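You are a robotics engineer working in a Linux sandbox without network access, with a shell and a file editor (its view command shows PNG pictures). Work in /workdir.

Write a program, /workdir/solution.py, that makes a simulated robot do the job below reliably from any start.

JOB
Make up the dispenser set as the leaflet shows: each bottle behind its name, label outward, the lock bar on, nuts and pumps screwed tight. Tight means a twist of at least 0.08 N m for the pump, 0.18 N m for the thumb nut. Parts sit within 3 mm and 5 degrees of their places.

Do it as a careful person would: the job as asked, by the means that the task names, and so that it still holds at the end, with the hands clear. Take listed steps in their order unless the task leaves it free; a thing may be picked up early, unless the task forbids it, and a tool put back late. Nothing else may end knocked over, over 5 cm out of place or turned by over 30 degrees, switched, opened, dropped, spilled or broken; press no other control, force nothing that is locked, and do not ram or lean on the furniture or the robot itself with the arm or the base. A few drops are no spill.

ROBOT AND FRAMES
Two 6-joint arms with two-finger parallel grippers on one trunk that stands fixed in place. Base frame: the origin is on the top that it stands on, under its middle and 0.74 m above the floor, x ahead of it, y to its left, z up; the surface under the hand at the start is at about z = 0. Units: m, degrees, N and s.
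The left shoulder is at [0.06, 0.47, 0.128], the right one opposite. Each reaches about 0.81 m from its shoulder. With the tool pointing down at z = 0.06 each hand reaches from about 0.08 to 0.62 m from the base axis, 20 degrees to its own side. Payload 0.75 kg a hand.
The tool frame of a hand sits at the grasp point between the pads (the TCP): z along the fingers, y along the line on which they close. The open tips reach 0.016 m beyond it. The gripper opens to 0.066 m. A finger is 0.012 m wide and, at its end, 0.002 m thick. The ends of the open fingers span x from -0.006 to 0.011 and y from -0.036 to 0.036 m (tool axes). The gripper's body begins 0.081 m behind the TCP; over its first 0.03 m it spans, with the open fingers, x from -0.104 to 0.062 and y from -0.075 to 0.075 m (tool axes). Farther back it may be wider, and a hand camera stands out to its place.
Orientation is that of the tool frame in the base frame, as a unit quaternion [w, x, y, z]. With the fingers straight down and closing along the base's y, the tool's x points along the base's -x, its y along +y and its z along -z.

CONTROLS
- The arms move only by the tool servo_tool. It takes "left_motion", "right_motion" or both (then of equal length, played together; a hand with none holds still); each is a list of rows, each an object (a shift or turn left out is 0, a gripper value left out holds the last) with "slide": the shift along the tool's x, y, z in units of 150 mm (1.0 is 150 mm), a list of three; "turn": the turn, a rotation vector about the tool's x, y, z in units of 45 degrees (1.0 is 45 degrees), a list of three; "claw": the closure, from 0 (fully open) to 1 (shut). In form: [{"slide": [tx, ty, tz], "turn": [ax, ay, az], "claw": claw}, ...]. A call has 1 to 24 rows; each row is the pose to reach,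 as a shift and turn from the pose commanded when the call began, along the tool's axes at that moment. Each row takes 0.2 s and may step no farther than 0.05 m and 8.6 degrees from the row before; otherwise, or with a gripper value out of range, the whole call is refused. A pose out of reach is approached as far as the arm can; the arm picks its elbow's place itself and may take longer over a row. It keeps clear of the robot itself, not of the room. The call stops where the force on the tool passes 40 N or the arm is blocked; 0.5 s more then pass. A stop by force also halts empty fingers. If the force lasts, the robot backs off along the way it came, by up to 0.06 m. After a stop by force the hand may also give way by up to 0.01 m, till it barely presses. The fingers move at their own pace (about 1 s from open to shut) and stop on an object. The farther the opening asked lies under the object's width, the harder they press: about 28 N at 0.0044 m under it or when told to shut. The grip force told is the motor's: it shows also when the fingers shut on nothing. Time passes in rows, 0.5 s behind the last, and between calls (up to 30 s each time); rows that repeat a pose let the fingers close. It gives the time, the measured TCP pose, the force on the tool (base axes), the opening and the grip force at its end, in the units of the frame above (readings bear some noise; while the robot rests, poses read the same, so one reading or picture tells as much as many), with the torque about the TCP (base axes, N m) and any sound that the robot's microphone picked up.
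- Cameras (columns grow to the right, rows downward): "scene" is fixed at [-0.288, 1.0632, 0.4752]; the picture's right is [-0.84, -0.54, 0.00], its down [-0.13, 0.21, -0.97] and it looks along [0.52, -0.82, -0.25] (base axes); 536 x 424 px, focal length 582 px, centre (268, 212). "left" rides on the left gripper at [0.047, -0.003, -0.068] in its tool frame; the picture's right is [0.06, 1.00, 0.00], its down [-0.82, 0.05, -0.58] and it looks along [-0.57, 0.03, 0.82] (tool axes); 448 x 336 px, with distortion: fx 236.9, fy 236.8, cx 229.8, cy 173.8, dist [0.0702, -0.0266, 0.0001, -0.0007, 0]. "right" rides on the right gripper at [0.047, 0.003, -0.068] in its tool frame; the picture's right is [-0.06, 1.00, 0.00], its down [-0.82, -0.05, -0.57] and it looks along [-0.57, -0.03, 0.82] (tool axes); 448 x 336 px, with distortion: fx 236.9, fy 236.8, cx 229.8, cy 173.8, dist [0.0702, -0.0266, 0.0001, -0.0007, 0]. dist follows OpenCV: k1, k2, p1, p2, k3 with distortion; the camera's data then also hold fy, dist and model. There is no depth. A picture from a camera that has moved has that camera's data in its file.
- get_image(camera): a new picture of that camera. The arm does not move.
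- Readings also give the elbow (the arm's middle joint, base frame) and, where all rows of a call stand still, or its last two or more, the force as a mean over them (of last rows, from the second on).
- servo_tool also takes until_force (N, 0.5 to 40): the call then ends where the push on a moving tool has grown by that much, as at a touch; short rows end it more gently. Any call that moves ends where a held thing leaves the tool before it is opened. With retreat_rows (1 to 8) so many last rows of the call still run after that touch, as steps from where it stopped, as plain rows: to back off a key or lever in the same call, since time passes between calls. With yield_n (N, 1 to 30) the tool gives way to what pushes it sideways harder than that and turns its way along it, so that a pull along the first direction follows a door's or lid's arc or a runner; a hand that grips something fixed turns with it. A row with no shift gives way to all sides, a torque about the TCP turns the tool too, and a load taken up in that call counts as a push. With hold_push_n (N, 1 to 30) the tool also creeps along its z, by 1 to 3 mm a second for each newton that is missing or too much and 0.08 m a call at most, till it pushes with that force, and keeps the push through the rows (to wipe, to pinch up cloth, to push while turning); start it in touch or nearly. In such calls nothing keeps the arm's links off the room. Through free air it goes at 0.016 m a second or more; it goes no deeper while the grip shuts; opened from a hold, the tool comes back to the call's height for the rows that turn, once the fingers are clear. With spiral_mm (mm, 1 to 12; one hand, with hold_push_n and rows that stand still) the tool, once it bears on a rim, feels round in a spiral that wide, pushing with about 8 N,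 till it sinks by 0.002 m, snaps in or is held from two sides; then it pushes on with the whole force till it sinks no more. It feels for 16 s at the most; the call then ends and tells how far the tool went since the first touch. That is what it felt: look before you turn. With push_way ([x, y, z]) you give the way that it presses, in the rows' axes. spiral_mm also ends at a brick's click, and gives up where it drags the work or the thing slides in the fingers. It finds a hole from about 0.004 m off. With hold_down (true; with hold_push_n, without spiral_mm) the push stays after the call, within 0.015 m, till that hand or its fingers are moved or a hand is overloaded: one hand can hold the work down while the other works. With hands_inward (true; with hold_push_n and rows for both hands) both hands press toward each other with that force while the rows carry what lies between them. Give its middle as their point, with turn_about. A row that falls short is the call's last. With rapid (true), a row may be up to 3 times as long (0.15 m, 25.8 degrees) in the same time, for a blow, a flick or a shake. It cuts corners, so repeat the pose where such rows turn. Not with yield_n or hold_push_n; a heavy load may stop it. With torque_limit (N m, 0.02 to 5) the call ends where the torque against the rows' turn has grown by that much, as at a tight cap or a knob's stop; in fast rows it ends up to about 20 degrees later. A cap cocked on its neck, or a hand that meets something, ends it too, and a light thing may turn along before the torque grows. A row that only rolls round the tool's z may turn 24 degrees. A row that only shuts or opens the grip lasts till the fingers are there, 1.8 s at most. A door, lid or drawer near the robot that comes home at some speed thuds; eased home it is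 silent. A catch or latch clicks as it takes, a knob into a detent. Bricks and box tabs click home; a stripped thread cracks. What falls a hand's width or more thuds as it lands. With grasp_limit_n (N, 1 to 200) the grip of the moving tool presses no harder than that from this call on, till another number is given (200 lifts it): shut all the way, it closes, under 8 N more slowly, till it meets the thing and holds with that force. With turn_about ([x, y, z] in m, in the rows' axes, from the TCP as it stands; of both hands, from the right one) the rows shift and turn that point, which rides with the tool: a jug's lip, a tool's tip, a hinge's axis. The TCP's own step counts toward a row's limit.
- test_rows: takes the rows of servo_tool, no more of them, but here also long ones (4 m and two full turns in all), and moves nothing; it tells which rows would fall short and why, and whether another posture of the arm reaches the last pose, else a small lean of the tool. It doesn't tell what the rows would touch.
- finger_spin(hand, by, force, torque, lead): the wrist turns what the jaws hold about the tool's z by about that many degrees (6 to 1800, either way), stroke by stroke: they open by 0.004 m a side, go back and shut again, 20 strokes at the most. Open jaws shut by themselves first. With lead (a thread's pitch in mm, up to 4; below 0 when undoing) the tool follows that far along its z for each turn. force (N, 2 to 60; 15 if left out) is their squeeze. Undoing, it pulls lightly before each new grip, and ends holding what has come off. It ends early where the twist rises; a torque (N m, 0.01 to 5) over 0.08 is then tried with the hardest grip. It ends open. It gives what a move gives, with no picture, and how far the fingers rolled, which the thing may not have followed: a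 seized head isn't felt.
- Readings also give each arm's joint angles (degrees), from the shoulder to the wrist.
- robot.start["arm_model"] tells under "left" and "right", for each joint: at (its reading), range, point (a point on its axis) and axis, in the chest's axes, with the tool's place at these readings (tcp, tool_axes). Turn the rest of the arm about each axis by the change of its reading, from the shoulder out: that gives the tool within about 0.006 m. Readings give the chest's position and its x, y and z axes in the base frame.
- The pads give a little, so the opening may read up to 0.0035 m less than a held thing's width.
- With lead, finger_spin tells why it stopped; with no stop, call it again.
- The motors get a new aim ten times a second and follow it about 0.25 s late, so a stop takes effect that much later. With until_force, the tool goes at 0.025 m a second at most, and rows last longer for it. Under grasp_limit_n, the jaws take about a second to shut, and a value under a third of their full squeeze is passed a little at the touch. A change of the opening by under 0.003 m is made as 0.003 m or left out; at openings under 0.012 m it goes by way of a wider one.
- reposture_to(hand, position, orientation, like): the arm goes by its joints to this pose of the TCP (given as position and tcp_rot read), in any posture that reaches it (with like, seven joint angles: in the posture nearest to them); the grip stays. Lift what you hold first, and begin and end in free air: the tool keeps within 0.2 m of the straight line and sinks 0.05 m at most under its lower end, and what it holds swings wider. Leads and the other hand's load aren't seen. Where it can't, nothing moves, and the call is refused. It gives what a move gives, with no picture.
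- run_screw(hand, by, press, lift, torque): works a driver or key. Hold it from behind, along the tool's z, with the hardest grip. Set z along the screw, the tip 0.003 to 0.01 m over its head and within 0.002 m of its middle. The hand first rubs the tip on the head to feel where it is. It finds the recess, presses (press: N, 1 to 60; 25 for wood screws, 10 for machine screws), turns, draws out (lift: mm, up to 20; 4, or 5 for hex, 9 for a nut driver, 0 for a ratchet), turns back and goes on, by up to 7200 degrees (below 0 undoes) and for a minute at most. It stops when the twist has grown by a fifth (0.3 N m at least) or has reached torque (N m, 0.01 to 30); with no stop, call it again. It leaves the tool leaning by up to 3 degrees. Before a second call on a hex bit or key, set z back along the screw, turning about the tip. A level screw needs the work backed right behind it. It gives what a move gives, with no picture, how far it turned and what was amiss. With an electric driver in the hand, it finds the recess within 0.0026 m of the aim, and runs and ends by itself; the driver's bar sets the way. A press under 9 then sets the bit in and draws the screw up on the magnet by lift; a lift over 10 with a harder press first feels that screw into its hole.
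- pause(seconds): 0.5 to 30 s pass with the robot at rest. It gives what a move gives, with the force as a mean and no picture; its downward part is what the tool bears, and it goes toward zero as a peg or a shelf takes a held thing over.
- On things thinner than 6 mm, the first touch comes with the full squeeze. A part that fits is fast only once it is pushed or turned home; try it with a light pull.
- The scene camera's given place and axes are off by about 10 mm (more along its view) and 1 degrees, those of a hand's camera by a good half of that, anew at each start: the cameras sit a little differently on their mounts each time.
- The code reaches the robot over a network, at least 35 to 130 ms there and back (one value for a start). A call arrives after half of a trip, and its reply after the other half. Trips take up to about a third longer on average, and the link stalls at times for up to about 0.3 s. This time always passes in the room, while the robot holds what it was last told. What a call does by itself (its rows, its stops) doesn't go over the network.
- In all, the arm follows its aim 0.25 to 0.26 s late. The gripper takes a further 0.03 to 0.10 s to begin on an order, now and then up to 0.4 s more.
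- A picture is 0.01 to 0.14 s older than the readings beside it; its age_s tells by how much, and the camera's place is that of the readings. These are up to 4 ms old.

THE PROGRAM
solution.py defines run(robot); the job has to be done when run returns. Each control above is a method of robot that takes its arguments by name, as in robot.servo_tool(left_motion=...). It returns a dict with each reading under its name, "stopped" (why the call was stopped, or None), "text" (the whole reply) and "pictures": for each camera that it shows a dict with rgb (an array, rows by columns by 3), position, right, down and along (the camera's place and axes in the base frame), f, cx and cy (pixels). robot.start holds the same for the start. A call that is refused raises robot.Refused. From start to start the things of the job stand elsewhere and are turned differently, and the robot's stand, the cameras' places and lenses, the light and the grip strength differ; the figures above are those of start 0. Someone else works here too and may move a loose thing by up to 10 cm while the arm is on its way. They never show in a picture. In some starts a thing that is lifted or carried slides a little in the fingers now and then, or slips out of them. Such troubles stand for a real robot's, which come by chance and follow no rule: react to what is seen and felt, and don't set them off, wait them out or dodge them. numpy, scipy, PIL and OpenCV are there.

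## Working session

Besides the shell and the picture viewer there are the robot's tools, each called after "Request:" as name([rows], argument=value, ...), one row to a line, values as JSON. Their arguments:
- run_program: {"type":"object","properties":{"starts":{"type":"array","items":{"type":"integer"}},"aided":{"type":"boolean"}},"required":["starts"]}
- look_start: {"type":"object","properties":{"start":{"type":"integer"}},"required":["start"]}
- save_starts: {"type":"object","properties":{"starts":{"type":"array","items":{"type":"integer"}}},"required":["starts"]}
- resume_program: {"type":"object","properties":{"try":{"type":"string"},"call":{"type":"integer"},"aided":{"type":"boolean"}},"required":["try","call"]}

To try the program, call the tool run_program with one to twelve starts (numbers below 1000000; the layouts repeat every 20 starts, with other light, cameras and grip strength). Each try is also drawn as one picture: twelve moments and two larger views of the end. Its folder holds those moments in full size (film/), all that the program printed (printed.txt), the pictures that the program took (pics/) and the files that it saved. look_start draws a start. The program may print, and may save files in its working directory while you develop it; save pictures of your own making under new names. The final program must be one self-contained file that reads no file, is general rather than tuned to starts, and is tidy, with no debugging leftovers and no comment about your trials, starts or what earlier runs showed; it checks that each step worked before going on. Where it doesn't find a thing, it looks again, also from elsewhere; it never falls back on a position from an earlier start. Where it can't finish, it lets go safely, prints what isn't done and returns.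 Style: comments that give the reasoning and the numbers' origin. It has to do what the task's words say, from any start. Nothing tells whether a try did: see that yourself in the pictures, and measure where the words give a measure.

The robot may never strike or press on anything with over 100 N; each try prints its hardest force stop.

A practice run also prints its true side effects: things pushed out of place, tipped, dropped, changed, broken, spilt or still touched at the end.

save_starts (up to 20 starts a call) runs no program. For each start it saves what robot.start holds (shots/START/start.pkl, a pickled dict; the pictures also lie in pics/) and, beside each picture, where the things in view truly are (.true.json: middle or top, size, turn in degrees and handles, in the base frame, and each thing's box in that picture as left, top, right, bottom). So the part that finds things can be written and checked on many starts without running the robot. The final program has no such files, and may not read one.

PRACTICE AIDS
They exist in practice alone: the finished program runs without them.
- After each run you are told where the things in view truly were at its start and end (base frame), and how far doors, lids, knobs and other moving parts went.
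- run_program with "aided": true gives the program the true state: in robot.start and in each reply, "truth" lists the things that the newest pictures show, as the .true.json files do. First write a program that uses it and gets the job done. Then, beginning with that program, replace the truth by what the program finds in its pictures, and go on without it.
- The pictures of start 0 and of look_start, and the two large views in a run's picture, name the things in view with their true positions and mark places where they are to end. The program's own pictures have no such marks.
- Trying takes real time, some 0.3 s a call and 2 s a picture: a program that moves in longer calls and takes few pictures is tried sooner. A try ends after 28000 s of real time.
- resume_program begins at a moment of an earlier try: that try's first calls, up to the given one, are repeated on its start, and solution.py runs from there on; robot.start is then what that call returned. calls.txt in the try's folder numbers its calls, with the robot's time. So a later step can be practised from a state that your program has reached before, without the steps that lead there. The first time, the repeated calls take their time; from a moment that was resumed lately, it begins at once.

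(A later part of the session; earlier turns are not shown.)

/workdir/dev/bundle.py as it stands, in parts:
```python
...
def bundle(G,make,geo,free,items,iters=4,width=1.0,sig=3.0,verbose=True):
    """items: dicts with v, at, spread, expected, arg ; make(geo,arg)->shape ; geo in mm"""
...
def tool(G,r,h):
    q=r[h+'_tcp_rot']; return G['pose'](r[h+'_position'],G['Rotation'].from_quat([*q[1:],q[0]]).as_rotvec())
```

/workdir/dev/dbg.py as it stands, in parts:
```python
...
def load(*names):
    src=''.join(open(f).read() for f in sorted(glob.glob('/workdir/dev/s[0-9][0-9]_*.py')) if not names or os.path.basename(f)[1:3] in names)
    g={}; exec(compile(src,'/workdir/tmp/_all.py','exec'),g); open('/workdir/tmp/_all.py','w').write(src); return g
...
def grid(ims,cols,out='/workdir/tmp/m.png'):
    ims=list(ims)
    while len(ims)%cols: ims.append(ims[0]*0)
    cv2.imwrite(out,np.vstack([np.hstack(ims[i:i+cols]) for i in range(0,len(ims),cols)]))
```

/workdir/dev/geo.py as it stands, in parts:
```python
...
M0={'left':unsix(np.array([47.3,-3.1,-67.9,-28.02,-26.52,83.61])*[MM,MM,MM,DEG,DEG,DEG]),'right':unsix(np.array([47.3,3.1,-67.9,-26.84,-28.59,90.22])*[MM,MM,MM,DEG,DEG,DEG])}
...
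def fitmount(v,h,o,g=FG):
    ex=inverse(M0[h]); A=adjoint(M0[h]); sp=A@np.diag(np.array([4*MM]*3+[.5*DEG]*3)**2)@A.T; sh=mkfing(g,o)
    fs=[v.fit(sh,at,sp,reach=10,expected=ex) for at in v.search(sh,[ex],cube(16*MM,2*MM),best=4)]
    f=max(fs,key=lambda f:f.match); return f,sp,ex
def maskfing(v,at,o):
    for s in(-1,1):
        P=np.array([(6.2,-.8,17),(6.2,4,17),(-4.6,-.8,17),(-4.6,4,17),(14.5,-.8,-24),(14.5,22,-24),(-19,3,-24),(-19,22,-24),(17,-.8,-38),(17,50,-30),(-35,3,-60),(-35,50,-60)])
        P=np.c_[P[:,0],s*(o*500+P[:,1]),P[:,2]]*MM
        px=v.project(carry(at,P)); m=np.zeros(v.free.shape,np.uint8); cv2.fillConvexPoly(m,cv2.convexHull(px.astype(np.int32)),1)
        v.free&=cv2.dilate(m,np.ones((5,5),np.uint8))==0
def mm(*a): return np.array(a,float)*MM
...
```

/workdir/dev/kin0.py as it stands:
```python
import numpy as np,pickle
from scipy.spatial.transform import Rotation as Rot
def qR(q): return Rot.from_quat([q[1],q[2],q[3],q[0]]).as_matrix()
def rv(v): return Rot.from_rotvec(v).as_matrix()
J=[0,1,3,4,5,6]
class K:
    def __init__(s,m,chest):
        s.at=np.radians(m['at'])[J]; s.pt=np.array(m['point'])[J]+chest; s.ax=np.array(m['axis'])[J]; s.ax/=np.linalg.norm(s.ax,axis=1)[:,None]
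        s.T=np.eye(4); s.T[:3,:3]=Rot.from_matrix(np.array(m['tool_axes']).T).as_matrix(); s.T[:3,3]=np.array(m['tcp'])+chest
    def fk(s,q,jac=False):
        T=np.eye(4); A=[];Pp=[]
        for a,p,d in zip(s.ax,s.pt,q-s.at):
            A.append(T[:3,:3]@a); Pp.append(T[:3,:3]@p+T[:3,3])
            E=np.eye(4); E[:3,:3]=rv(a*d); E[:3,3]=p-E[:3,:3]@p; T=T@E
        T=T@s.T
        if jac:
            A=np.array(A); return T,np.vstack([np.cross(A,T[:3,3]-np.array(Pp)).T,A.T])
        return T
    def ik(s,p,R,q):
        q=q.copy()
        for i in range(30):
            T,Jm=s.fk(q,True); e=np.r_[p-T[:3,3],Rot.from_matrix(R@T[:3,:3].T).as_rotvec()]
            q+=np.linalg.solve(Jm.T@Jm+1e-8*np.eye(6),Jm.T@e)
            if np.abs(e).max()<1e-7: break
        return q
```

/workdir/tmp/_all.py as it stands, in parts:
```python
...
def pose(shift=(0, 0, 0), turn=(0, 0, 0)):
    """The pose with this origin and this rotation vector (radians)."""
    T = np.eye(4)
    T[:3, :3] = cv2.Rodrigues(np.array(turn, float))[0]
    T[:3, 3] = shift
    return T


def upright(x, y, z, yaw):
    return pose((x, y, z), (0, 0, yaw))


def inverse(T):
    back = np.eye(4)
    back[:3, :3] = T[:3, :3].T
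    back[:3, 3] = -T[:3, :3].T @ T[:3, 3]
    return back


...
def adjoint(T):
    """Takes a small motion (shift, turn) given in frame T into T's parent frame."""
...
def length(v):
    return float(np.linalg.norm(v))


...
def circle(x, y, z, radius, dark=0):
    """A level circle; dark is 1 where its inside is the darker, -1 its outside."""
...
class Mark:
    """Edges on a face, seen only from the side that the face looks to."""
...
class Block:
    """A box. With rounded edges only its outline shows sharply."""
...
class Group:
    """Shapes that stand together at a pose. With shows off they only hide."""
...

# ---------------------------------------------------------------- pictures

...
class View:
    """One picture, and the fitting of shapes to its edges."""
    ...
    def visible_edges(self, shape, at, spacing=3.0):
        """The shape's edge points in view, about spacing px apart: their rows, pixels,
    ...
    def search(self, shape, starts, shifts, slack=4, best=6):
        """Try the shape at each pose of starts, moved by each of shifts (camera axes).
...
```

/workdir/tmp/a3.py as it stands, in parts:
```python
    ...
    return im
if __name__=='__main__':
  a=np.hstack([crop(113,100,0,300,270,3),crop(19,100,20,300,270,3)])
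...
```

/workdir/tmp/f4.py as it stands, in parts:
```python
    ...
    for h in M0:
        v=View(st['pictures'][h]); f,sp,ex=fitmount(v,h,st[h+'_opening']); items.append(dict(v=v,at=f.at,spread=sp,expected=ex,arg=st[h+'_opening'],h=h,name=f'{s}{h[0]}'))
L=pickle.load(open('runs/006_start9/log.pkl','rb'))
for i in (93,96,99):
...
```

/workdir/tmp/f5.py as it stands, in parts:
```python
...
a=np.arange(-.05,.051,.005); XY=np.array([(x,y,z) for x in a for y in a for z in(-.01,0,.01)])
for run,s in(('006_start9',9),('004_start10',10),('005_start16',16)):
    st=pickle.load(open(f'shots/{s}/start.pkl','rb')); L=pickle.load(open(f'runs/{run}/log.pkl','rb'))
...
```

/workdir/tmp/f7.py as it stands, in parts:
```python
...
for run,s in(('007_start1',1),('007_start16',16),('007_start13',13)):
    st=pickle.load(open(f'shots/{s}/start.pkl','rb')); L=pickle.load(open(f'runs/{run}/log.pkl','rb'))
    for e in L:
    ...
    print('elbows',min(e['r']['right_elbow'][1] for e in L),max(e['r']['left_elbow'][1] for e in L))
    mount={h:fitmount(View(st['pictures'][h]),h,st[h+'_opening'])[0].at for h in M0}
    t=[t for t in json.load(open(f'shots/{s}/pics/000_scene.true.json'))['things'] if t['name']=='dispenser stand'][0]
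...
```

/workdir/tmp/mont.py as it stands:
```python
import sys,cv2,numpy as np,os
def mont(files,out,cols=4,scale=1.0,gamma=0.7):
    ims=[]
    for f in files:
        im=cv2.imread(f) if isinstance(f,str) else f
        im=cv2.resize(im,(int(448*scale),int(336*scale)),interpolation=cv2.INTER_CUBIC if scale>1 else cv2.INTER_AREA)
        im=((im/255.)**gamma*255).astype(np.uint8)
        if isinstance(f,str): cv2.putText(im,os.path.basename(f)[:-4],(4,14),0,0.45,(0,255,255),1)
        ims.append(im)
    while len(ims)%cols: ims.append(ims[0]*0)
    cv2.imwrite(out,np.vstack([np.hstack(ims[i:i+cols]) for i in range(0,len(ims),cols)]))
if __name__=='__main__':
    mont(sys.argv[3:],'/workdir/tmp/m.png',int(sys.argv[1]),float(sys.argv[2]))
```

View /workdir/tmp/m.png

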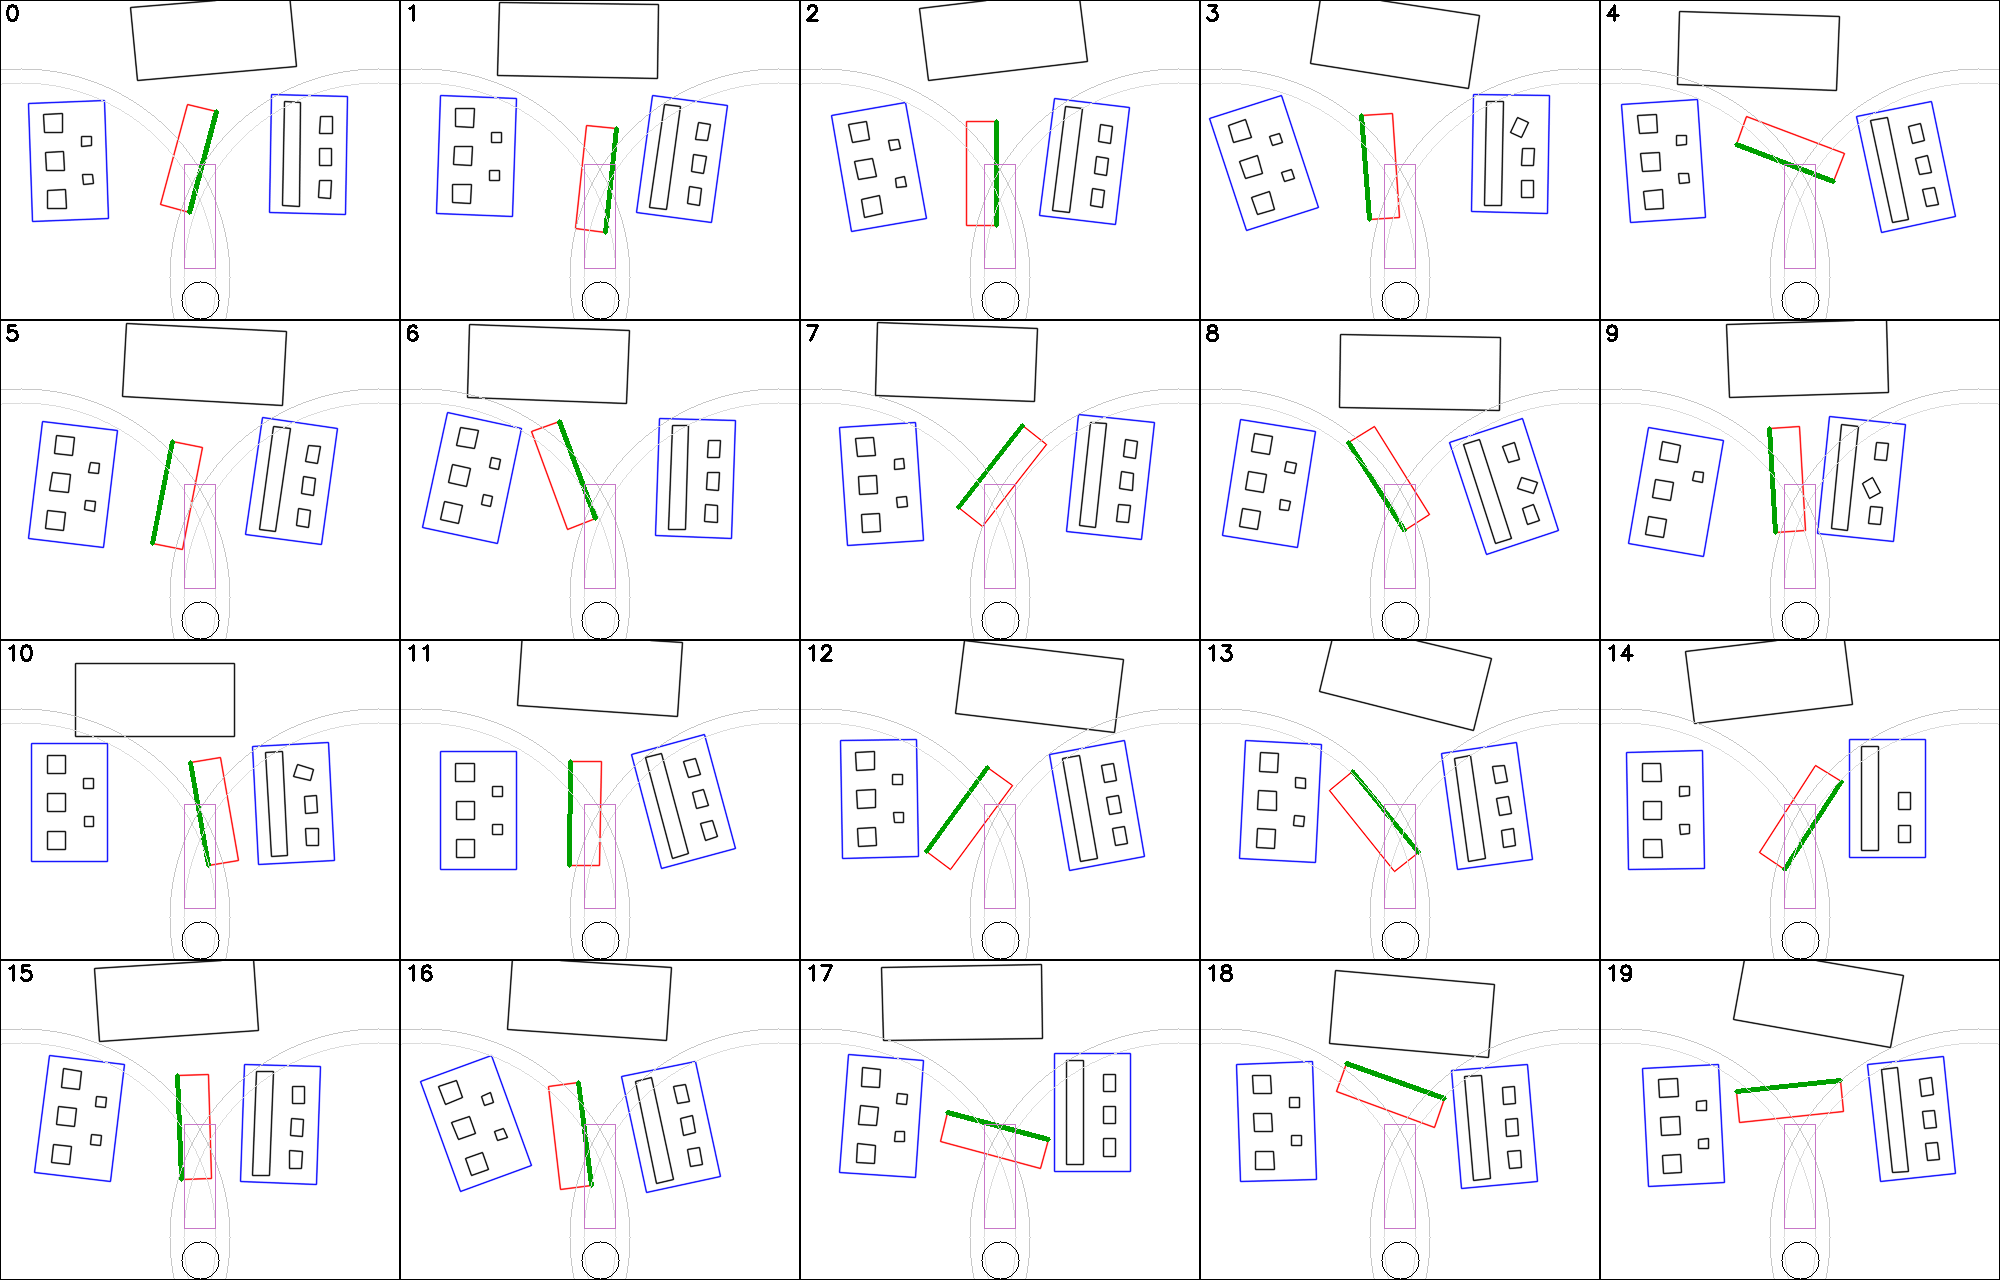

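```bash
cd /workdir && rm -f tmp/stand_items.pkl && cat > tmp/g1.py <<'E'
import sys; sys.path.insert(0,'dev')
from geo import *
def mkbottle(g,arg=None):
    w=g['w']
    return Group([Block(mm(-w,-w,0),mm(w,w,g['H']),g['r']*MM),Rod(0,0,*mm(g['nr'],g['H']+2,g['top']),rims=('top',)),Mark(circle(0,0,*mm(g['top'],g['ir']),1))])
BG=dict(w=24,H=95,r=3.5,nr=11,top=123,ir=8.5)
def mknut(g,arg=None):
    return Group([Rod(0,0,*mm(13,g['f'],g['top'])),Rod(0,0,*mm(g['hr'],0,g['f']),rims=('foot',)),Mark(circle(0,0,*mm(g['top'],g['ir']),1))])
NG=dict(f=8,top=19,hr=7,ir=3)
def mkbar(g,arg=None):
    sh=[Block(mm(-137,-g['W'],0),mm(137,g['W'],8))]
    sh+=[Mark(circle(*mm(k*g['p'],0,8,g['hr']))) for k in(-1,0,1)]+[Mark(circle(*mm(k*g['px'],0,8,g['er']),1)) for k in(-1,1)]
    return Group(sh)
LG=dict(W=22,p=66,hr=12.3,px=122,er=3.75)
def mkpump(g,arg=None):
    return Group([Rod(0,0,*mm(16,0,g['c'])),Rod(0,0,*mm(g['sr'],g['c'],g['h0']),rims=()),Rod(0,0,*mm(g['hr'],g['h0'],g['top'])),
      Block(mm(-g['nw'],-29,g['n0']),mm(g['nw'],-g['hr'],g['n1']))])
PG=dict(c=19,sr=7,h0=29,hr=11.5,top=40,nw=3.5,n0=31,n1=38)
MK={'bottle':(mkbottle,BG),'nut':(mknut,NG),'bar':(mkbar,LG),'pump':(mkpump,PG)}
def collect(kind,runs,near=.24):
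    items=[]; mk,g=MK[kind]
    a=np.arange(-.03,.031,.003); XY=np.array([(x,y,z) for x in a for y in a for z in(-.008,0,.008)])
    for run,s in runs:
        st=pickle.load(open(f'shots/{s}/start.pkl','rb')); L=pickle.load(open(f'runs/{run}/log.pkl','rb'))
        mount={h:fitmount(View(st['pictures'][h]),h,st[h+'_opening'])[0].at for h in M0}
        for i,e in enumerate(L):
            if 'pic' not in e or e['h']=='scene' or e['tag'] in('sweep','claw','held') or not e['truth']: continue
            h=e['h']; v=View(e['pic']); maskfing(v,mount[h],e['r'][h+'_opening']); cam=tool(G,e['r'],h)@inverse(mount[h])
            for t in e['truth']:
                if not t['name'].endswith(kind) or t['tilt']>3: continue
                W=upright(*t['centre'][:2],t['foot_top_z'][0],t['yaw']*DEG)
                if kind=='pump': W=W@pose((0,.0065,.08))
                ex=inverse(cam)@W
                if length(ex[:3,3])>near: continue
                sh=mk(g)
                A=adjoint(inverse(ex)); sp=A@np.diag(np.array([12*MM]*3+[3*DEG]*3)**2)@A.T
                c=v.search(sh,[ex@upright(0,0,0,d*DEG) for d in(-4,0,4)],XY@cam[:3,:3],best=5,slack=3)
                fs=[v.fit(sh,at,sp,reach=10,expected=ex) for at in c]; f=max(fs,key=lambda f:f.match*f.count**.3)
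                if f.match>.55 and f.count>25: items.append(dict(v=v,at=f.at,spread=sp,expected=ex,tag=f'{s}/{i} {f.match:.2f}'))
    return items
def crop(e,sh,n=300):
    v=e['v']; rows,px,_,_=v.visible_edges(sh,e['at']); lo,hi=px.min(0),px.max(0); c=(lo+hi)/2; r=max(hi-lo)/2+8; s=n/(2*r)
    M=np.array([[s,0,n/2-s*c[0]],[0,s,n/2-s*c[1]]]); im=cv2.warpAffine(((v.rgb[:,:,::-1]/255.)**.6*255).astype(np.uint8),M,(n,n),flags=cv2.INTER_CUBIC)
    for p in px: cv2.circle(im,tuple(np.rint((M@[*p,1])*16).astype(int)),16,(0,0,255),-1,cv2.LINE_AA,4)
    cv2.putText(im,e.get('tag',''),(3,14),0,.45,(0,255,255),1); return im
if __name__=='__main__':
    ims=[]
    for kind,free in(('bottle',['H','r','nr','top','ir']),('nut',['f','hr','ir']),('bar',['W','p','hr','px','er']),('pump',['c','sr','h0','hr','top','nw','n0','n1'])):
        items=collect(kind,[('006_start9',9),('004_start10',10)],{'bar':.3,'nut':.2,'pump':.2}.get(kind,.25)); print(kind,len(items))
        g=bundle(G,MK[kind][0],MK[kind][1],free,items,iters=6)
        items.sort(key=lambda e:-e['fit'].count)
        ims+=[crop(e,MK[kind][0](g)) for e in (items*6)[:6]]
    grid(ims,6)
E
time python3 tmp/g1.py
```

```text
bottle 11
match 0.802 {'H': 93.92, 'r': 6.16, 'nr': 10.8, 'top': 120.67, 'ir': 8.24}
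match 0.823 {'H': 93.94, 'r': 5.97, 'nr': 10.8, 'top': 120.49, 'ir': 8.05}
match 0.830 {'H': 93.85, 'r': 6.04, 'nr': 10.75, 'top': 120.03, 'ir': 7.92}
sd {'H': 0.64, 'r': 0.77, 'nr': 0.13, 'top': 0.86, 'ir': 0.15}
nut 3
match 0.743 {'f': 7.85, 'hr': 7.07, 'ir': 3.04}
match 0.739 {'f': 7.84, 'hr': 6.89, 'ir': 3.08}
match 0.742 {'f': 7.79, 'hr': 7.12, 'ir': 3.04}
sd {'f': 0.32, 'hr': 0.5, 'ir': 0.18}
bar 13
match 0.737 {'W': 21.4, 'p': 65.87, 'hr': 12.83, 'px': 121.85, 'er': 3.49}
match 0.794 {'W': 21.23, 'p': 65.86, 'hr': 12.79, 'px': 121.77, 'er': 3.49}
match 0.794 {'W': 21.24, 'p': 65.87, 'hr': 12.79, 'px': 121.76, 'er': 3.51}
sd {'W': 0.05, 'p': 0.14, 'hr': 0.06, 'px': 0.23, 'er': 0.15}
pump 11
match 0.607 {'c': 18.26, 'sr': 6.2, 'h0': 28.7, 'hr': 11.41, 'top': 39.65, 'nw': 3.32, 'n0': 30.85, 'n1': 38.15}
match 0.622 {'c': 18.07, 'sr': 5.69, 'h0': 28.6, 'hr': 11.42, 'top': 39.06, 'nw': 3.23, 'n0': 30.23, 'n1': 38.52}
match 0.623 {'c': 18.24, 'sr': 5.85, 'h0': 28.98, 'hr': 11.44, 'top': 39.1, 'nw': 3.18, 'n0': 30.37, 'n1': 38.83}
sd {'c': 0.28, 'sr': 0.29, 'h0': 0.36, 'hr': 0.07, 'top': 0.37, 'nw': 0.1, 'n0': 0.44, 'n1': 0.42}
real	0m13.737s
user	0m13.285s
sys	0m0.534s
```

View /workdir/tmp/m.png

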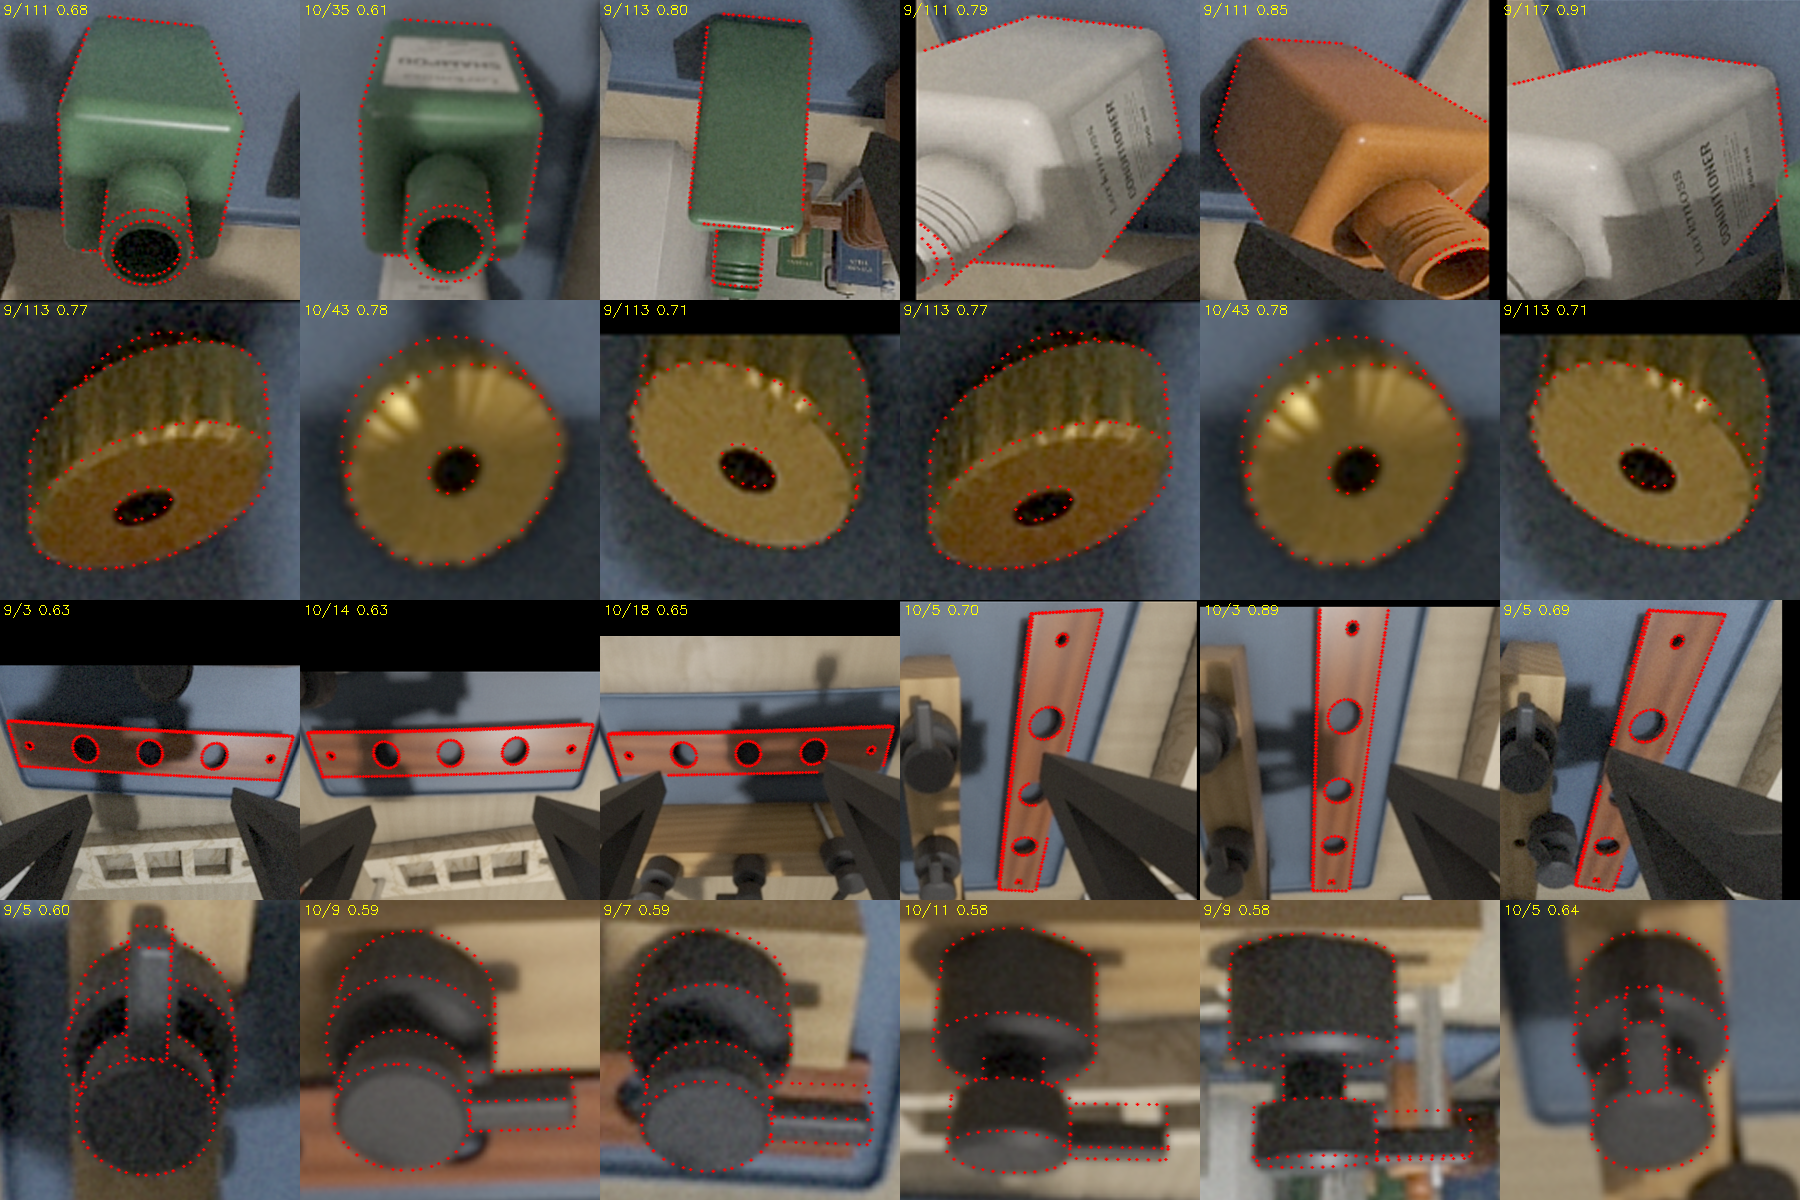

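```bash
cd /workdir && cat > tmp/g2.py <<'E'
import sys; sys.path.insert(0,'dev')
from geo import *
from kin0 import K,J
for run,s in(('007_start1',1),('007_start16',16),('007_start13',13),('004_start10',10),('006_start9',9)):
    st=pickle.load(open(f'shots/{s}/start.pkl','rb')); L=pickle.load(open(f'runs/{run}/log.pkl','rb'))
    for h in M0:
        k=K(st['arm_model'][h],np.array([0,0,.128])); prev=None; D=[]
        for e in L:
            if 'pic' in e or e['h']!=h: continue
            T=tool(G,e['r'],h); q=k.ik(T[:3,3],T[:3,:3],np.radians(e['r'][h+'_joint angles'])[J]); qc=k.ik(e['p'],e['R'],q)
            if e['r']['stopped']: prev=None; continue
            if prev is not None:
                # direction at the end of the straight path
                p0,R0=prev; rv=Rotation.from_matrix(R0.T@e['R']).as_rotvec(); qb=k.ik(e['p']+.15*(p0-e['p']),R0@Rotation.from_rotvec(.85*rv).as_matrix(),qc)
                _,Jm=k.fk(q,True); g1=(Jm[:3]+np.cross(Jm[3:].T,-.11*T[:3,2]).T)[2]
                D.append((qc-qb,qc-q,g1))
                if e.get('tag')=='sweep' and s==9: print(((qc-q0)/DEG).round(2),((q-q0)/DEG).round(2))
                else: q0=qc
            prev=(e['p'],e['R'])
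        if len(D)<8: continue
        D=np.array(D); out=[]
        for j in range(6):
            m=(np.abs(D[:,0,j])>.5*DEG)&(np.abs(D[:,1,j])<3*DEG)
            A=np.c_[np.sign(D[m,0,j]),np.ones(m.sum()),D[m,2,j]*(j in(1,2))]; x=np.linalg.lstsq(A,D[m,1,j]/DEG,rcond=None)[0]
            out.append('b%.2f s%.2f g%.1f ±%.2f'%(*x,np.std(A@x-D[m,1,j]/DEG)))
        print(s,h[0],' | '.join(out))
print(L[0]['r']['text'])
E
python3 tmp/g2.py
```

```text
1 l b0.13 s-0.05 g0.0 ±0.26 | b0.57 s0.97 g2.8 ±0.20 | b0.68 s2.74 g9.4 ±0.32 | b0.14 s0.34 g0.0 ±0.35 | b0.25 s-0.03 g0.0 ±0.25 | b0.39 s-0.12 g0.0 ±0.36
1 r b0.27 s0.24 g0.0 ±0.19 | b0.46 s1.23 g4.2 ±0.27 | b0.40 s3.09 g7.8 ±0.33 | b0.28 s0.71 g0.0 ±0.42 | b0.09 s-0.64 g0.0 ±0.26 | b0.65 s-0.89 g0.0 ±0.46
16 l b0.17 s0.18 g0.0 ±0.32 | b0.58 s0.91 g2.6 ±0.24 | b0.55 s0.69 g3.3 ±0.34 | b0.25 s-0.15 g0.0 ±0.38 | b0.19 s0.06 g0.0 ±0.29 | b0.60 s0.22 g0.0 ±0.35
16 r b0.17 s-0.31 g0.0 ±0.27 | b0.53 s0.76 g2.7 ±0.30 | b0.54 s9.61 g27.0 ±0.34 | b0.11 s0.56 g0.0 ±0.37 | b0.02 s-0.21 g0.0 ±0.31 | b0.47 s-0.38 g0.0 ±0.30
13 l b0.13 s0.13 g0.0 ±0.25 | b0.53 s0.68 g2.0 ±0.25 | b0.63 s1.94 g6.9 ±0.26 | b0.26 s0.12 g0.0 ±0.37 | b0.28 s-0.15 g0.0 ±0.26 | b0.47 s0.04 g0.0 ±0.31
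13 r b0.17 s-0.11 g0.0 ±0.25 | b0.47 s0.57 g1.9 ±0.26 | b0.41 s8.49 g23.7 ±0.39 | b-0.00 s0.47 g0.0 ±0.48 | b0.05 s-0.38 g0.0 ±0.38 | b0.44 s-0.42 g0.0 ±0.43
10 l b0.22 s0.09 g0.0 ±0.17 | b0.50 s0.86 g2.2 ±0.24 | b0.41 s1.07 g4.4 ±0.30 | b0.00 s0.00 g0.0 ±nan | b0.33 s0.19 g0.0 ±0.26 | b0.41 s0.10 g0.0 ±0.30
10 r b0.43 s0.22 g0.0 ±0.08 | b0.23 s-1.21 g-4.5 ±0.10 | b0.59 s3.78 g13.8 ±0.18 | b0.53 s-0.75 g0.0 ±0.00 | b0.43 s0.25 g0.0 ±0.10 | b0.52 s0.39 g0.0 ±0.21
[ 0.25  0.25 -0.25  0.25  0.25  0.25] [ 0.85 -0.25  0.74  1.    1.24  0.58]
[ 0.5  0.5 -0.5  0.5  0.5  0.5] [1.12 0.01 0.72 1.38 1.28 0.8 ]
[ 0.75  0.75 -0.75  0.75  0.75  0.75] [1.47 0.63 0.59 1.39 1.77 1.14]
[ 1.  1. -1.  1.  1.  1.] [1.62 0.77 0.45 1.92 2.   1.1 ]
[ 1.25  1.25 -1.25  1.25  1.25  1.25] [1.93 0.83 0.47 2.29 2.03 1.47]
[ 1.5  1.5 -1.5  1.5  1.5  1.5] [ 2.15  1.32 -0.05  2.36  2.36  1.69]
[ 1.25  1.25 -1.25  1.25  1.25  1.25] [ 2.17  1.36 -0.16  2.36  2.44  1.71]
[ 1.  1. -1.  1.  1.  1.] [ 2.22  1.35 -0.16  2.01  2.34  1.81]
[ 0.75  0.75 -0.75  0.75  0.75  0.75] [ 1.88  1.24 -0.03  1.97  2.16  1.58]
[ 0.5  0.5 -0.5  0.5  0.5  0.5] [1.69 1.33 0.31 1.68 1.54 1.41]
[ 0.25  0.25 -0.25  0.25  0.25  0.25] [1.48 1.15 0.54 1.39 1.29 1.26]
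[ 0.  0. -0.  0.  0.  0.] [1.09 1.05 0.73 1.44 1.12 0.86]
[-0.25 -0.25  0.25 -0.25 -0.25 -0.25] [0.8  0.56 1.3  1.03 0.61 0.51]
[-0.5 -0.5  0.5 -0.5 -0.5 -0.5] [0.55 0.53 1.36 0.85 0.61 0.29]
[-0.75 -0.75  0.75 -0.75 -0.75 -0.75] [ 0.26  0.39  1.33  0.56  0.58 -0.42]
[-1. -1.  1. -1. -1. -1.] [ 0.25 -0.09  1.65  0.26  0.37 -0.39]
[-1.25 -1.25  1.25 -1.25 -1.25 -1.25] [-0.11 -0.47  1.93  0.04  0.16 -0.6 ]
[-1.5 -1.5  1.5 -1.5 -1.5 -1.5] [-0.44 -0.75  2.26 -0.17 -0.19 -0.9 ]
[-1.25 -1.25  1.25 -1.25 -1.25 -1.25] [-0.52 -0.73  2.24 -0.1  -0.27 -1.  ]
[-1. -1.  1. -1. -1. -1.] [-0.55 -0.67  2.19 -0.02  0.36 -1.04]
[-0.75 -0.75  0.75 -0.75 -0.75 -0.75] [-0.1  -0.68  2.15 -0.01  0.41 -0.71]
[-0.5 -0.5  0.5 -0.5 -0.5 -0.5] [-0.1  -0.69  2.14  0.48  0.37 -0.66]
[-0.25 -0.25  0.25 -0.25 -0.25 -0.25] [ 0.53 -0.75  2.05  0.43  0.61 -0.03]
[ 0. -0.  0. -0. -0.  0.] [ 0.51 -0.39  1.75  0.96  0.8  -0.01]
[ 0.25  0.25 -0.25  0.25  0.25  0.25] [ 0.85 -0.26  1.56  1.    1.01  0.33]
[ 0.5  0.5 -0.5  0.5  0.5  0.5] [ 1.09 -0.02  1.38  1.43  0.97  0.51]
[ 0.75  0.75 -0.75  0.75  0.75  0.75] [1.52 0.53 0.71 1.4  1.91 0.84]
[ 1.  1. -1.  1.  1.  1.] [1.52 0.68 0.73 2.02 1.88 1.21]
[ 1.25  1.25 -1.25  1.25  1.25  1.25] [2.02 0.74 0.66 1.89 1.91 1.73]
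[ 1.5  1.5 -1.5  1.5  1.5  1.5] [2.13 1.11 0.43 2.43 2.   1.76]
9 l b0.11 s-0.66 g0.0 ±0.26 | b0.56 s0.67 g1.7 ±0.08 | b0.75 s-0.78 g-0.3 ±0.89 | b0.71 s-0.71 g0.0 ±0.00 | b0.30 s-0.51 g0.0 ±0.67 | b0.53 s-0.05 g0.0 ±0.32
time_s: 1.4
left_position: [0.3484, 0.2318, 0.2444]
left_tcp_rot: [-0.008, 0.002, 1.0, 0.006]
left_wrist_force: [-0.2, -0.4, 0.5]
left_wrist_torque: [-0.01, -0.04, 0.04]
left_opening: 0.066
left_finger_force: 0.1
left_joint angles: [39.6, 3.7, 0.0, 82.4, 0.0, 95.1, 39.3]
left_elbow: [0.1209, 0.4201, 0.4239]
right_position: [0.2526, -0.1123, 0.1879]
right_tcp_rot: [-0.002, -0.003, 1.0, -0.002]
right_wrist_force: [2.5, 6.0, 1.7]
right_wrist_torque: [0.0, 0.01, -0.01]
right_opening: 0.066
right_finger_force: 0.2
right_joint angles: [61.6, 9.5, 0.0, 85.5, 0.1, 85.2, 61.3]
right_elbow: [0.111, -0.3749, 0.4139]
right joints allow a turn about the tool's z of: [110.0, -230.0]
chest position: [-0.0001, -0.0001, 0.1282]
chest axes: [[1.0, 0.0, 0.0], [0.0, 1.0, 0.0], [0.0, 0.0, 1.0]]
numpy/_core/_methods.py:222: RuntimeWarning: Degrees of freedom <= 0 for slice
  ret = _var(a, axis=axis, dtype=dtype, out=out, ddof=ddof,
numpy/_core/_methods.py:180: RuntimeWarning: invalid value encountered in divide
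  arrmean = um.true_divide(arrmean, div, out=arrmean,
numpy/_core/_methods.py:214: RuntimeWarning: invalid value encountered in scalar divide
  ret = ret.dtype.type(ret / rcount)
```

```bash
cd /workdir && cat > tmp/g3.py <<'E'
import sys; sys.path.insert(0,'dev')
from geo import *
ims=[]
for s in range(20):
    st=pickle.load(open(f'shots/{s}/start.pkl','rb'))
    for h in ('left','right'):
        rgb=cv2.GaussianBlur(st['pictures'][h]['rgb'].astype(np.float32),(0,0),1.2)
        a=np.log((rgb[...,0]+8)/(rgb[...,1]+8)); b=np.log((rgb[...,2]+8)/(rgb[...,1]+8)); L=rgb.mean(2)
        m=(np.abs(a-.08)<.2)&(np.abs(b+.25)<.2)&(L>60); m[170:]=False
        print(s,h[0],'table %.2f %.2f L %.0f'%(np.median(a[m]),np.median(b[m]),np.median(L[m])),'finger',np.median(rgb[230:260,20:60].reshape(-1,3),0),end=' | ' if h=='left' else '\n')
        im=np.full((240,200,3),255,np.uint8)
        x=np.clip(((a+.8)*100).astype(int),0,199); y=np.clip(((b+1.6)*100).astype(int),0,239)
        im[y,x]=np.clip(rgb[...,::-1]*1.0,0,255)
        for k in np.arange(-1.5,1,.5):
            cv2.line(im,(int((k+.8)*100),0),(int((k+.8)*100),5 if k else 240),(0,0,0)); cv2.line(im,(0,int((k+1.6)*100)),(5 if k else 200,int((k+1.6)*100)),(0,0,0))
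        cv2.putText(im,f'{s}{h[0]}',(5,20),0,.5,(0,0,255)); ims.append(im)
grid(ims,10)
E
python3 tmp/g3.py
```

```text
0 l table 0.11 -0.27 L 112 finger [19.18 18.45 16.33] | 0 r table 0.09 -0.26 L 119 finger [29.78 29.83 26.99]
1 l table 0.06 -0.17 L 129 finger [83.45 56.38 44.13] | 1 r table 0.07 -0.20 L 108 finger [10.35  9.44  7.7 ]
2 l table 0.09 -0.34 L 101 finger [18.33 18.62 16.06] | 2 r table 0.12 -0.36 L 109 finger [12.86 11.55  8.54]
3 l table 0.19 -0.35 L 119 finger [118.84  94.05  64.21] | 3 r table 0.19 -0.35 L 130 finger [18.18 13.45  9.18]
4 l table 0.06 -0.22 L 118 finger [18.33 18.27 16.16] | 4 r table 0.10 -0.25 L 125 finger [14.81 13.4  10.89]
5 l table 0.18 -0.30 L 108 finger [18.94 11.91  8.44] | 5 r table 0.17 -0.31 L 121 finger [14.79 11.92  8.37]
6 l table 0.12 -0.23 L 93 finger [9.81 8.35 6.84] | 6 r table 0.11 -0.24 L 118 finger [71.26 62.07 45.43]
7 l table 0.08 -0.25 L 121 finger [34.01 34.97 33.64] | 7 r table 0.09 -0.25 L 114 finger [28.07 25.76 22.83]
8 l table 0.11 -0.27 L 129 finger [26.16 25.28 23.22] | 8 r table 0.14 -0.30 L 116 finger [14.46 11.53  8.17]
9 l table 0.12 -0.21 L 119 finger [16.57 14.7  13.  ] | 9 r table 0.07 -0.18 L 120 finger [13.5  13.36 11.77]
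10 l table 0.12 -0.23 L 106 finger [21.08 20.41 20.75] | 10 r table 0.13 -0.25 L 112 finger [14.2  12.16  9.92]
11 l table 0.12 -0.29 L 126 finger [20.4  18.84 15.01] | 11 r table 0.08 -0.26 L 113 finger [14.01 12.83 11.26]
12 l table 0.12 -0.27 L 98 finger [21.3  20.1  18.76] | 12 r table 0.09 -0.24 L 142 finger [36.23 33.08 27.61]
13 l table 0.12 -0.30 L 106 finger [10.08  9.14  6.67] | 13 r table 0.12 -0.32 L 109 finger [12.12 11.09  7.57]
14 l table 0.13 -0.25 L 104 finger [20.9  20.18 18.98] | 14 r table 0.11 -0.27 L 107 finger [14.45 13.73 12.37]
15 l table 0.05 -0.21 L 110 finger [20.69 21.47 19.82] | 15 r table 0.10 -0.26 L 113 finger [12.38 10.99  7.96]
16 l table 0.11 -0.22 L 133 finger [26.65 25.53 23.93] | 16 r table 0.10 -0.25 L 122 finger [28.46 25.38 20.44]
17 l table 0.12 -0.27 L 100 finger [18.29 17.79 16.49] | 17 r table 0.12 -0.28 L 101 finger [32.97 28.18 18.96]
18 l table 0.10 -0.25 L 120 finger [14.31 12.94 10.77] | 18 r table 0.14 -0.29 L 114 finger [13.8  11.88  8.52]
19 l table 0.11 -0.24 L 134 finger [21.45 20.7  19.42] | 19 r table 0.10 -0.24 L 130 finger [14.02 11.83  9.45]
```

View /workdir/tmp/m.png

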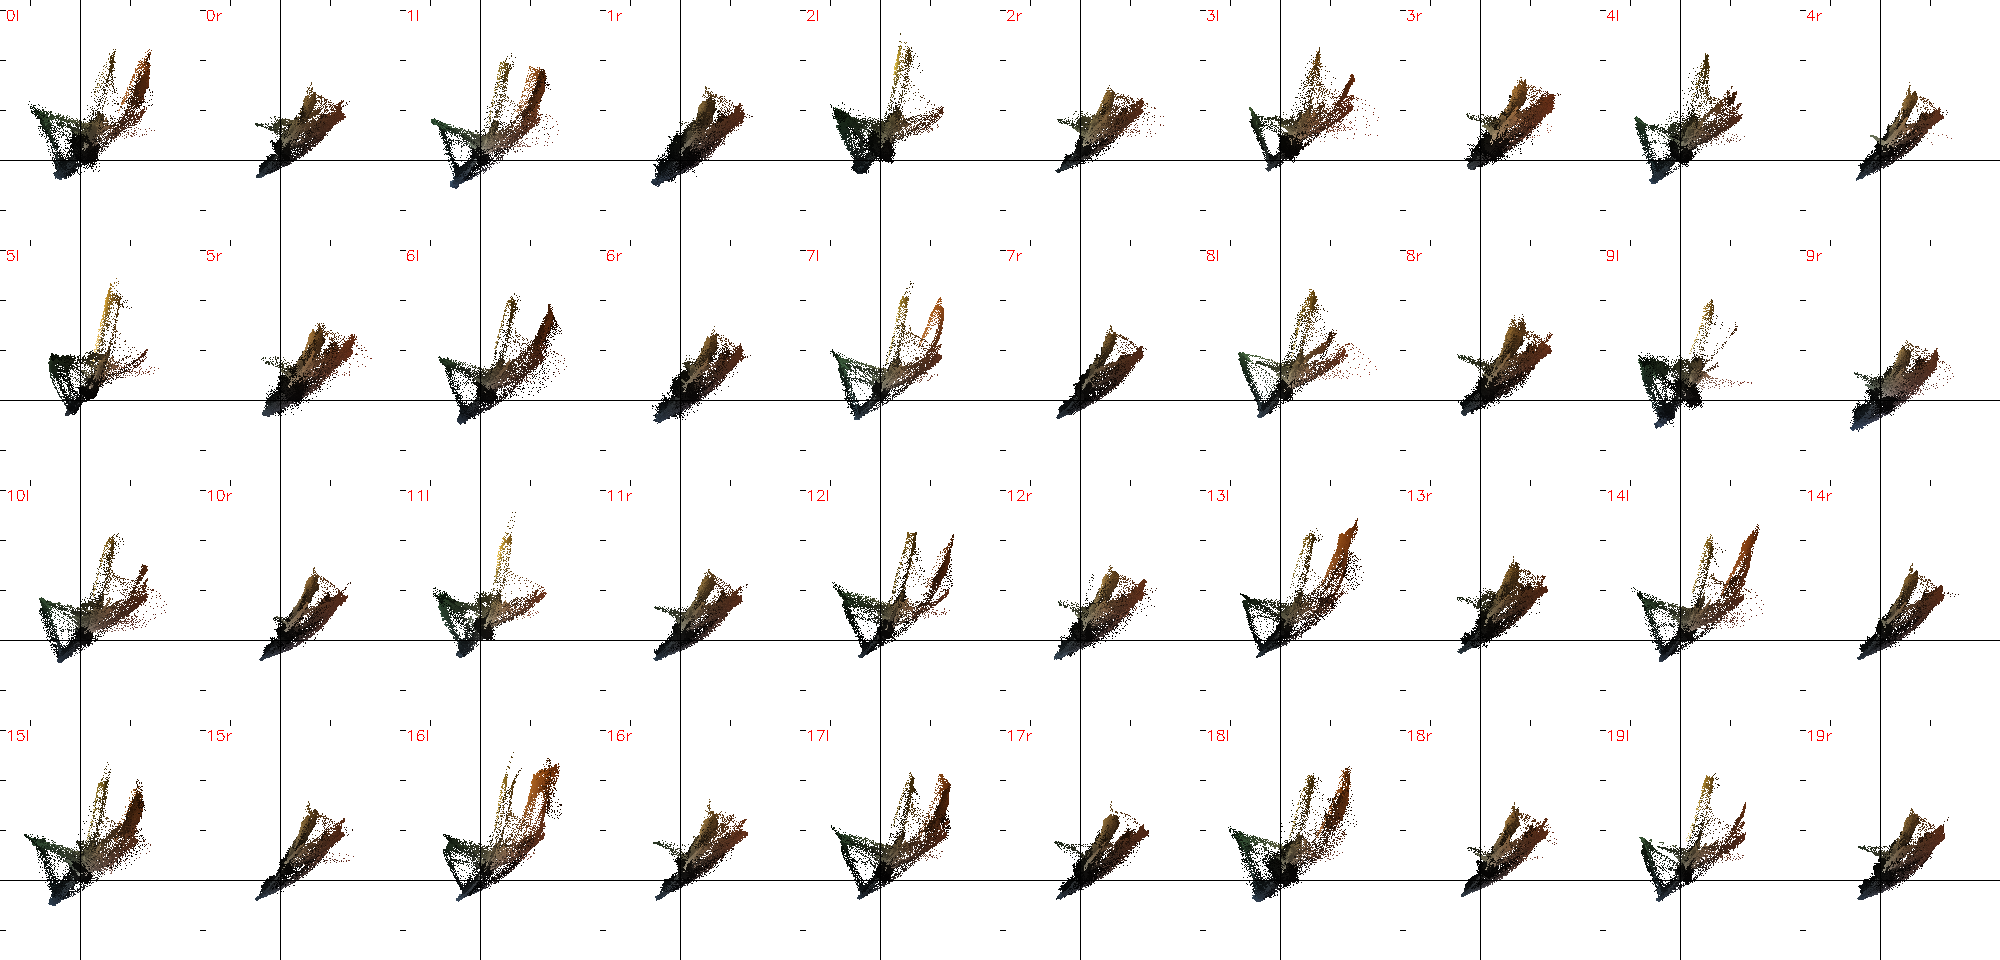

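```bash
cd /workdir && cat > tmp/g4.py <<'E'
import sys; sys.path.insert(0,'dev')
from geo import *
for run,s in(('007_start1',1),('007_start16',16),('006_start9',9)):
    L=pickle.load(open(f'runs/{run}/log.pkl','rb'))
    for h in M0:
        D=np.array([six(inverse(M0[h])@inverse(tool(G,e['r'],h))@View(e['pic']).told)/[MM,MM,MM,DEG,DEG,DEG] for e in L if 'pic' in e and e['h']==h])
        print(s,h,D.mean(0),D.std(0),np.abs(D).max(0))
print({k:v for k,v in L[1]['pic'].items() if k!='rgb'})
print([(e['r']['left_opening']) for e in L if e.get('tag')=='claw'])
st=pickle.load(open('shots/0/start.pkl','rb')); print(st['arm_model']['left']); print(st.keys())
print([(round(pickle.load(open(f'shots/{s}/start.pkl','rb'))['arm_model']['right']['point'][0][1],3)) for s in range(20)])
E
python3 tmp/g4.py; python3 tmp/mont.py 4 1.1 shots/{1,2,3,5,6,7,11,12}/pics/000_scene.png
```

```text
1 left [ 0.   -0.09  0.73 -0.03  0.1  -0.  ] [0.53 0.51 0.33 0.11 0.13 0.09] [1.76 1.07 1.32 0.31 0.36 0.15]
1 right [-0.25  0.31  0.33  0.03  0.06  0.  ] [0.42 0.4  0.39 0.12 0.19 0.08] [1.05 0.92 1.22 0.28 0.46 0.18]
16 left [-0.05  0.23 -0.42  0.01  0.02 -0.  ] [0.45 0.51 0.36 0.12 0.19 0.1 ] [1.15 1.1  1.03 0.34 0.37 0.18]
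16 right [-0.03  0.25  0.19  0.05  0.09  0.1 ] [0.3  0.52 0.3  0.1  0.11 0.07] [0.65 0.97 0.8  0.23 0.29 0.24]
9 left [-0.12  0.02 -0.16  0.   -0.   -0.01] [0.32 0.24 0.2  0.08 0.06 0.06] [0.78 0.7  0.78 0.26 0.16 0.23]
9 right [-0.03 -0.06  0.07  0.01  0.   -0.  ] [0.38 0.22 0.05 0.11 0.08 0.06] [0.57 0.31 0.16 0.16 0.11 0.12]
{'position': array([ 0.21, -0.11,  0.26]), 'right': array([ 0.05,  1.  , -0.  ]), 'down': array([ 0.82, -0.04,  0.57]), 'along': array([ 0.57, -0.04, -0.82]), 'f': 236.9, 'cx': 229.8, 'cy': 173.8, 'fy': 236.8, 'dist': array([ 0.07, -0.03,  0.  , -0.  ,  0.  ]), 'model': 'radial', 'age_s': 0.026}
[0.066, 0.046, 0.026, 0.013, 0.0, 0.0655]
{'at': [49.75, 3.67, 0.0, 82.67, 0.02, 94.88, 49.42], 'range': [[-175.0, 175.0], [-104.0, 70.0], [0.0, 0.0], [2.0, 178.0], [-175.0, 175.0], [-105.0, 126.0], [-175.0, 175.0]], 'point': [[0.06, 0.47, -0.048], [0.06, 0.47, 0.0], [0.06, 0.47, 0.0], [0.1108, 0.41, 0.2956], [0.2398, 0.2576, 0.3084], [0.3043, 0.1815, 0.3148], [0.3028, 0.1832, 0.21]], 'axis': [[0.0, 0.0, -1.0], [0.7632, 0.6461, 0.0], [0.0, 0.0, 0.0], [0.7632, 0.6461, 0.0], [-0.6448, 0.7617, -0.0638], [0.7632, 0.6461, -0.0003], [0.014, -0.0161, 0.9998]], 'slides': [False, False, False, False, False, False, False], 'tcp': [0.3015, 0.1847, 0.1151], 'tool_axes': [[-0.9999, 0.0049, 0.0133], [0.0051, 0.9999, 0.0161], [-0.0132, 0.0161, -0.9998]]}
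dict_keys(['stopped', 'text', 'time_s', 'left_position', 'left_tcp_rot', 'left_wrist_force', 'left_wrist_torque', 'left_opening', 'left_finger_force', 'left_joint angles', 'left_elbow', 'right_position', 'right_tcp_rot', 'right_wrist_force', 'right_wrist_torque', 'right_opening', 'right_finger_force', 'right_joint angles', 'right_elbow', 'chest position', 'chest axes', 'pictures', 'arm_model'])
[-0.47, -0.47, -0.47, -0.47, -0.47, -0.47, -0.47, -0.47, -0.47, -0.47, -0.47, -0.47, -0.47, -0.47, -0.47, -0.47, -0.47, -0.47, -0.47, -0.47]
```

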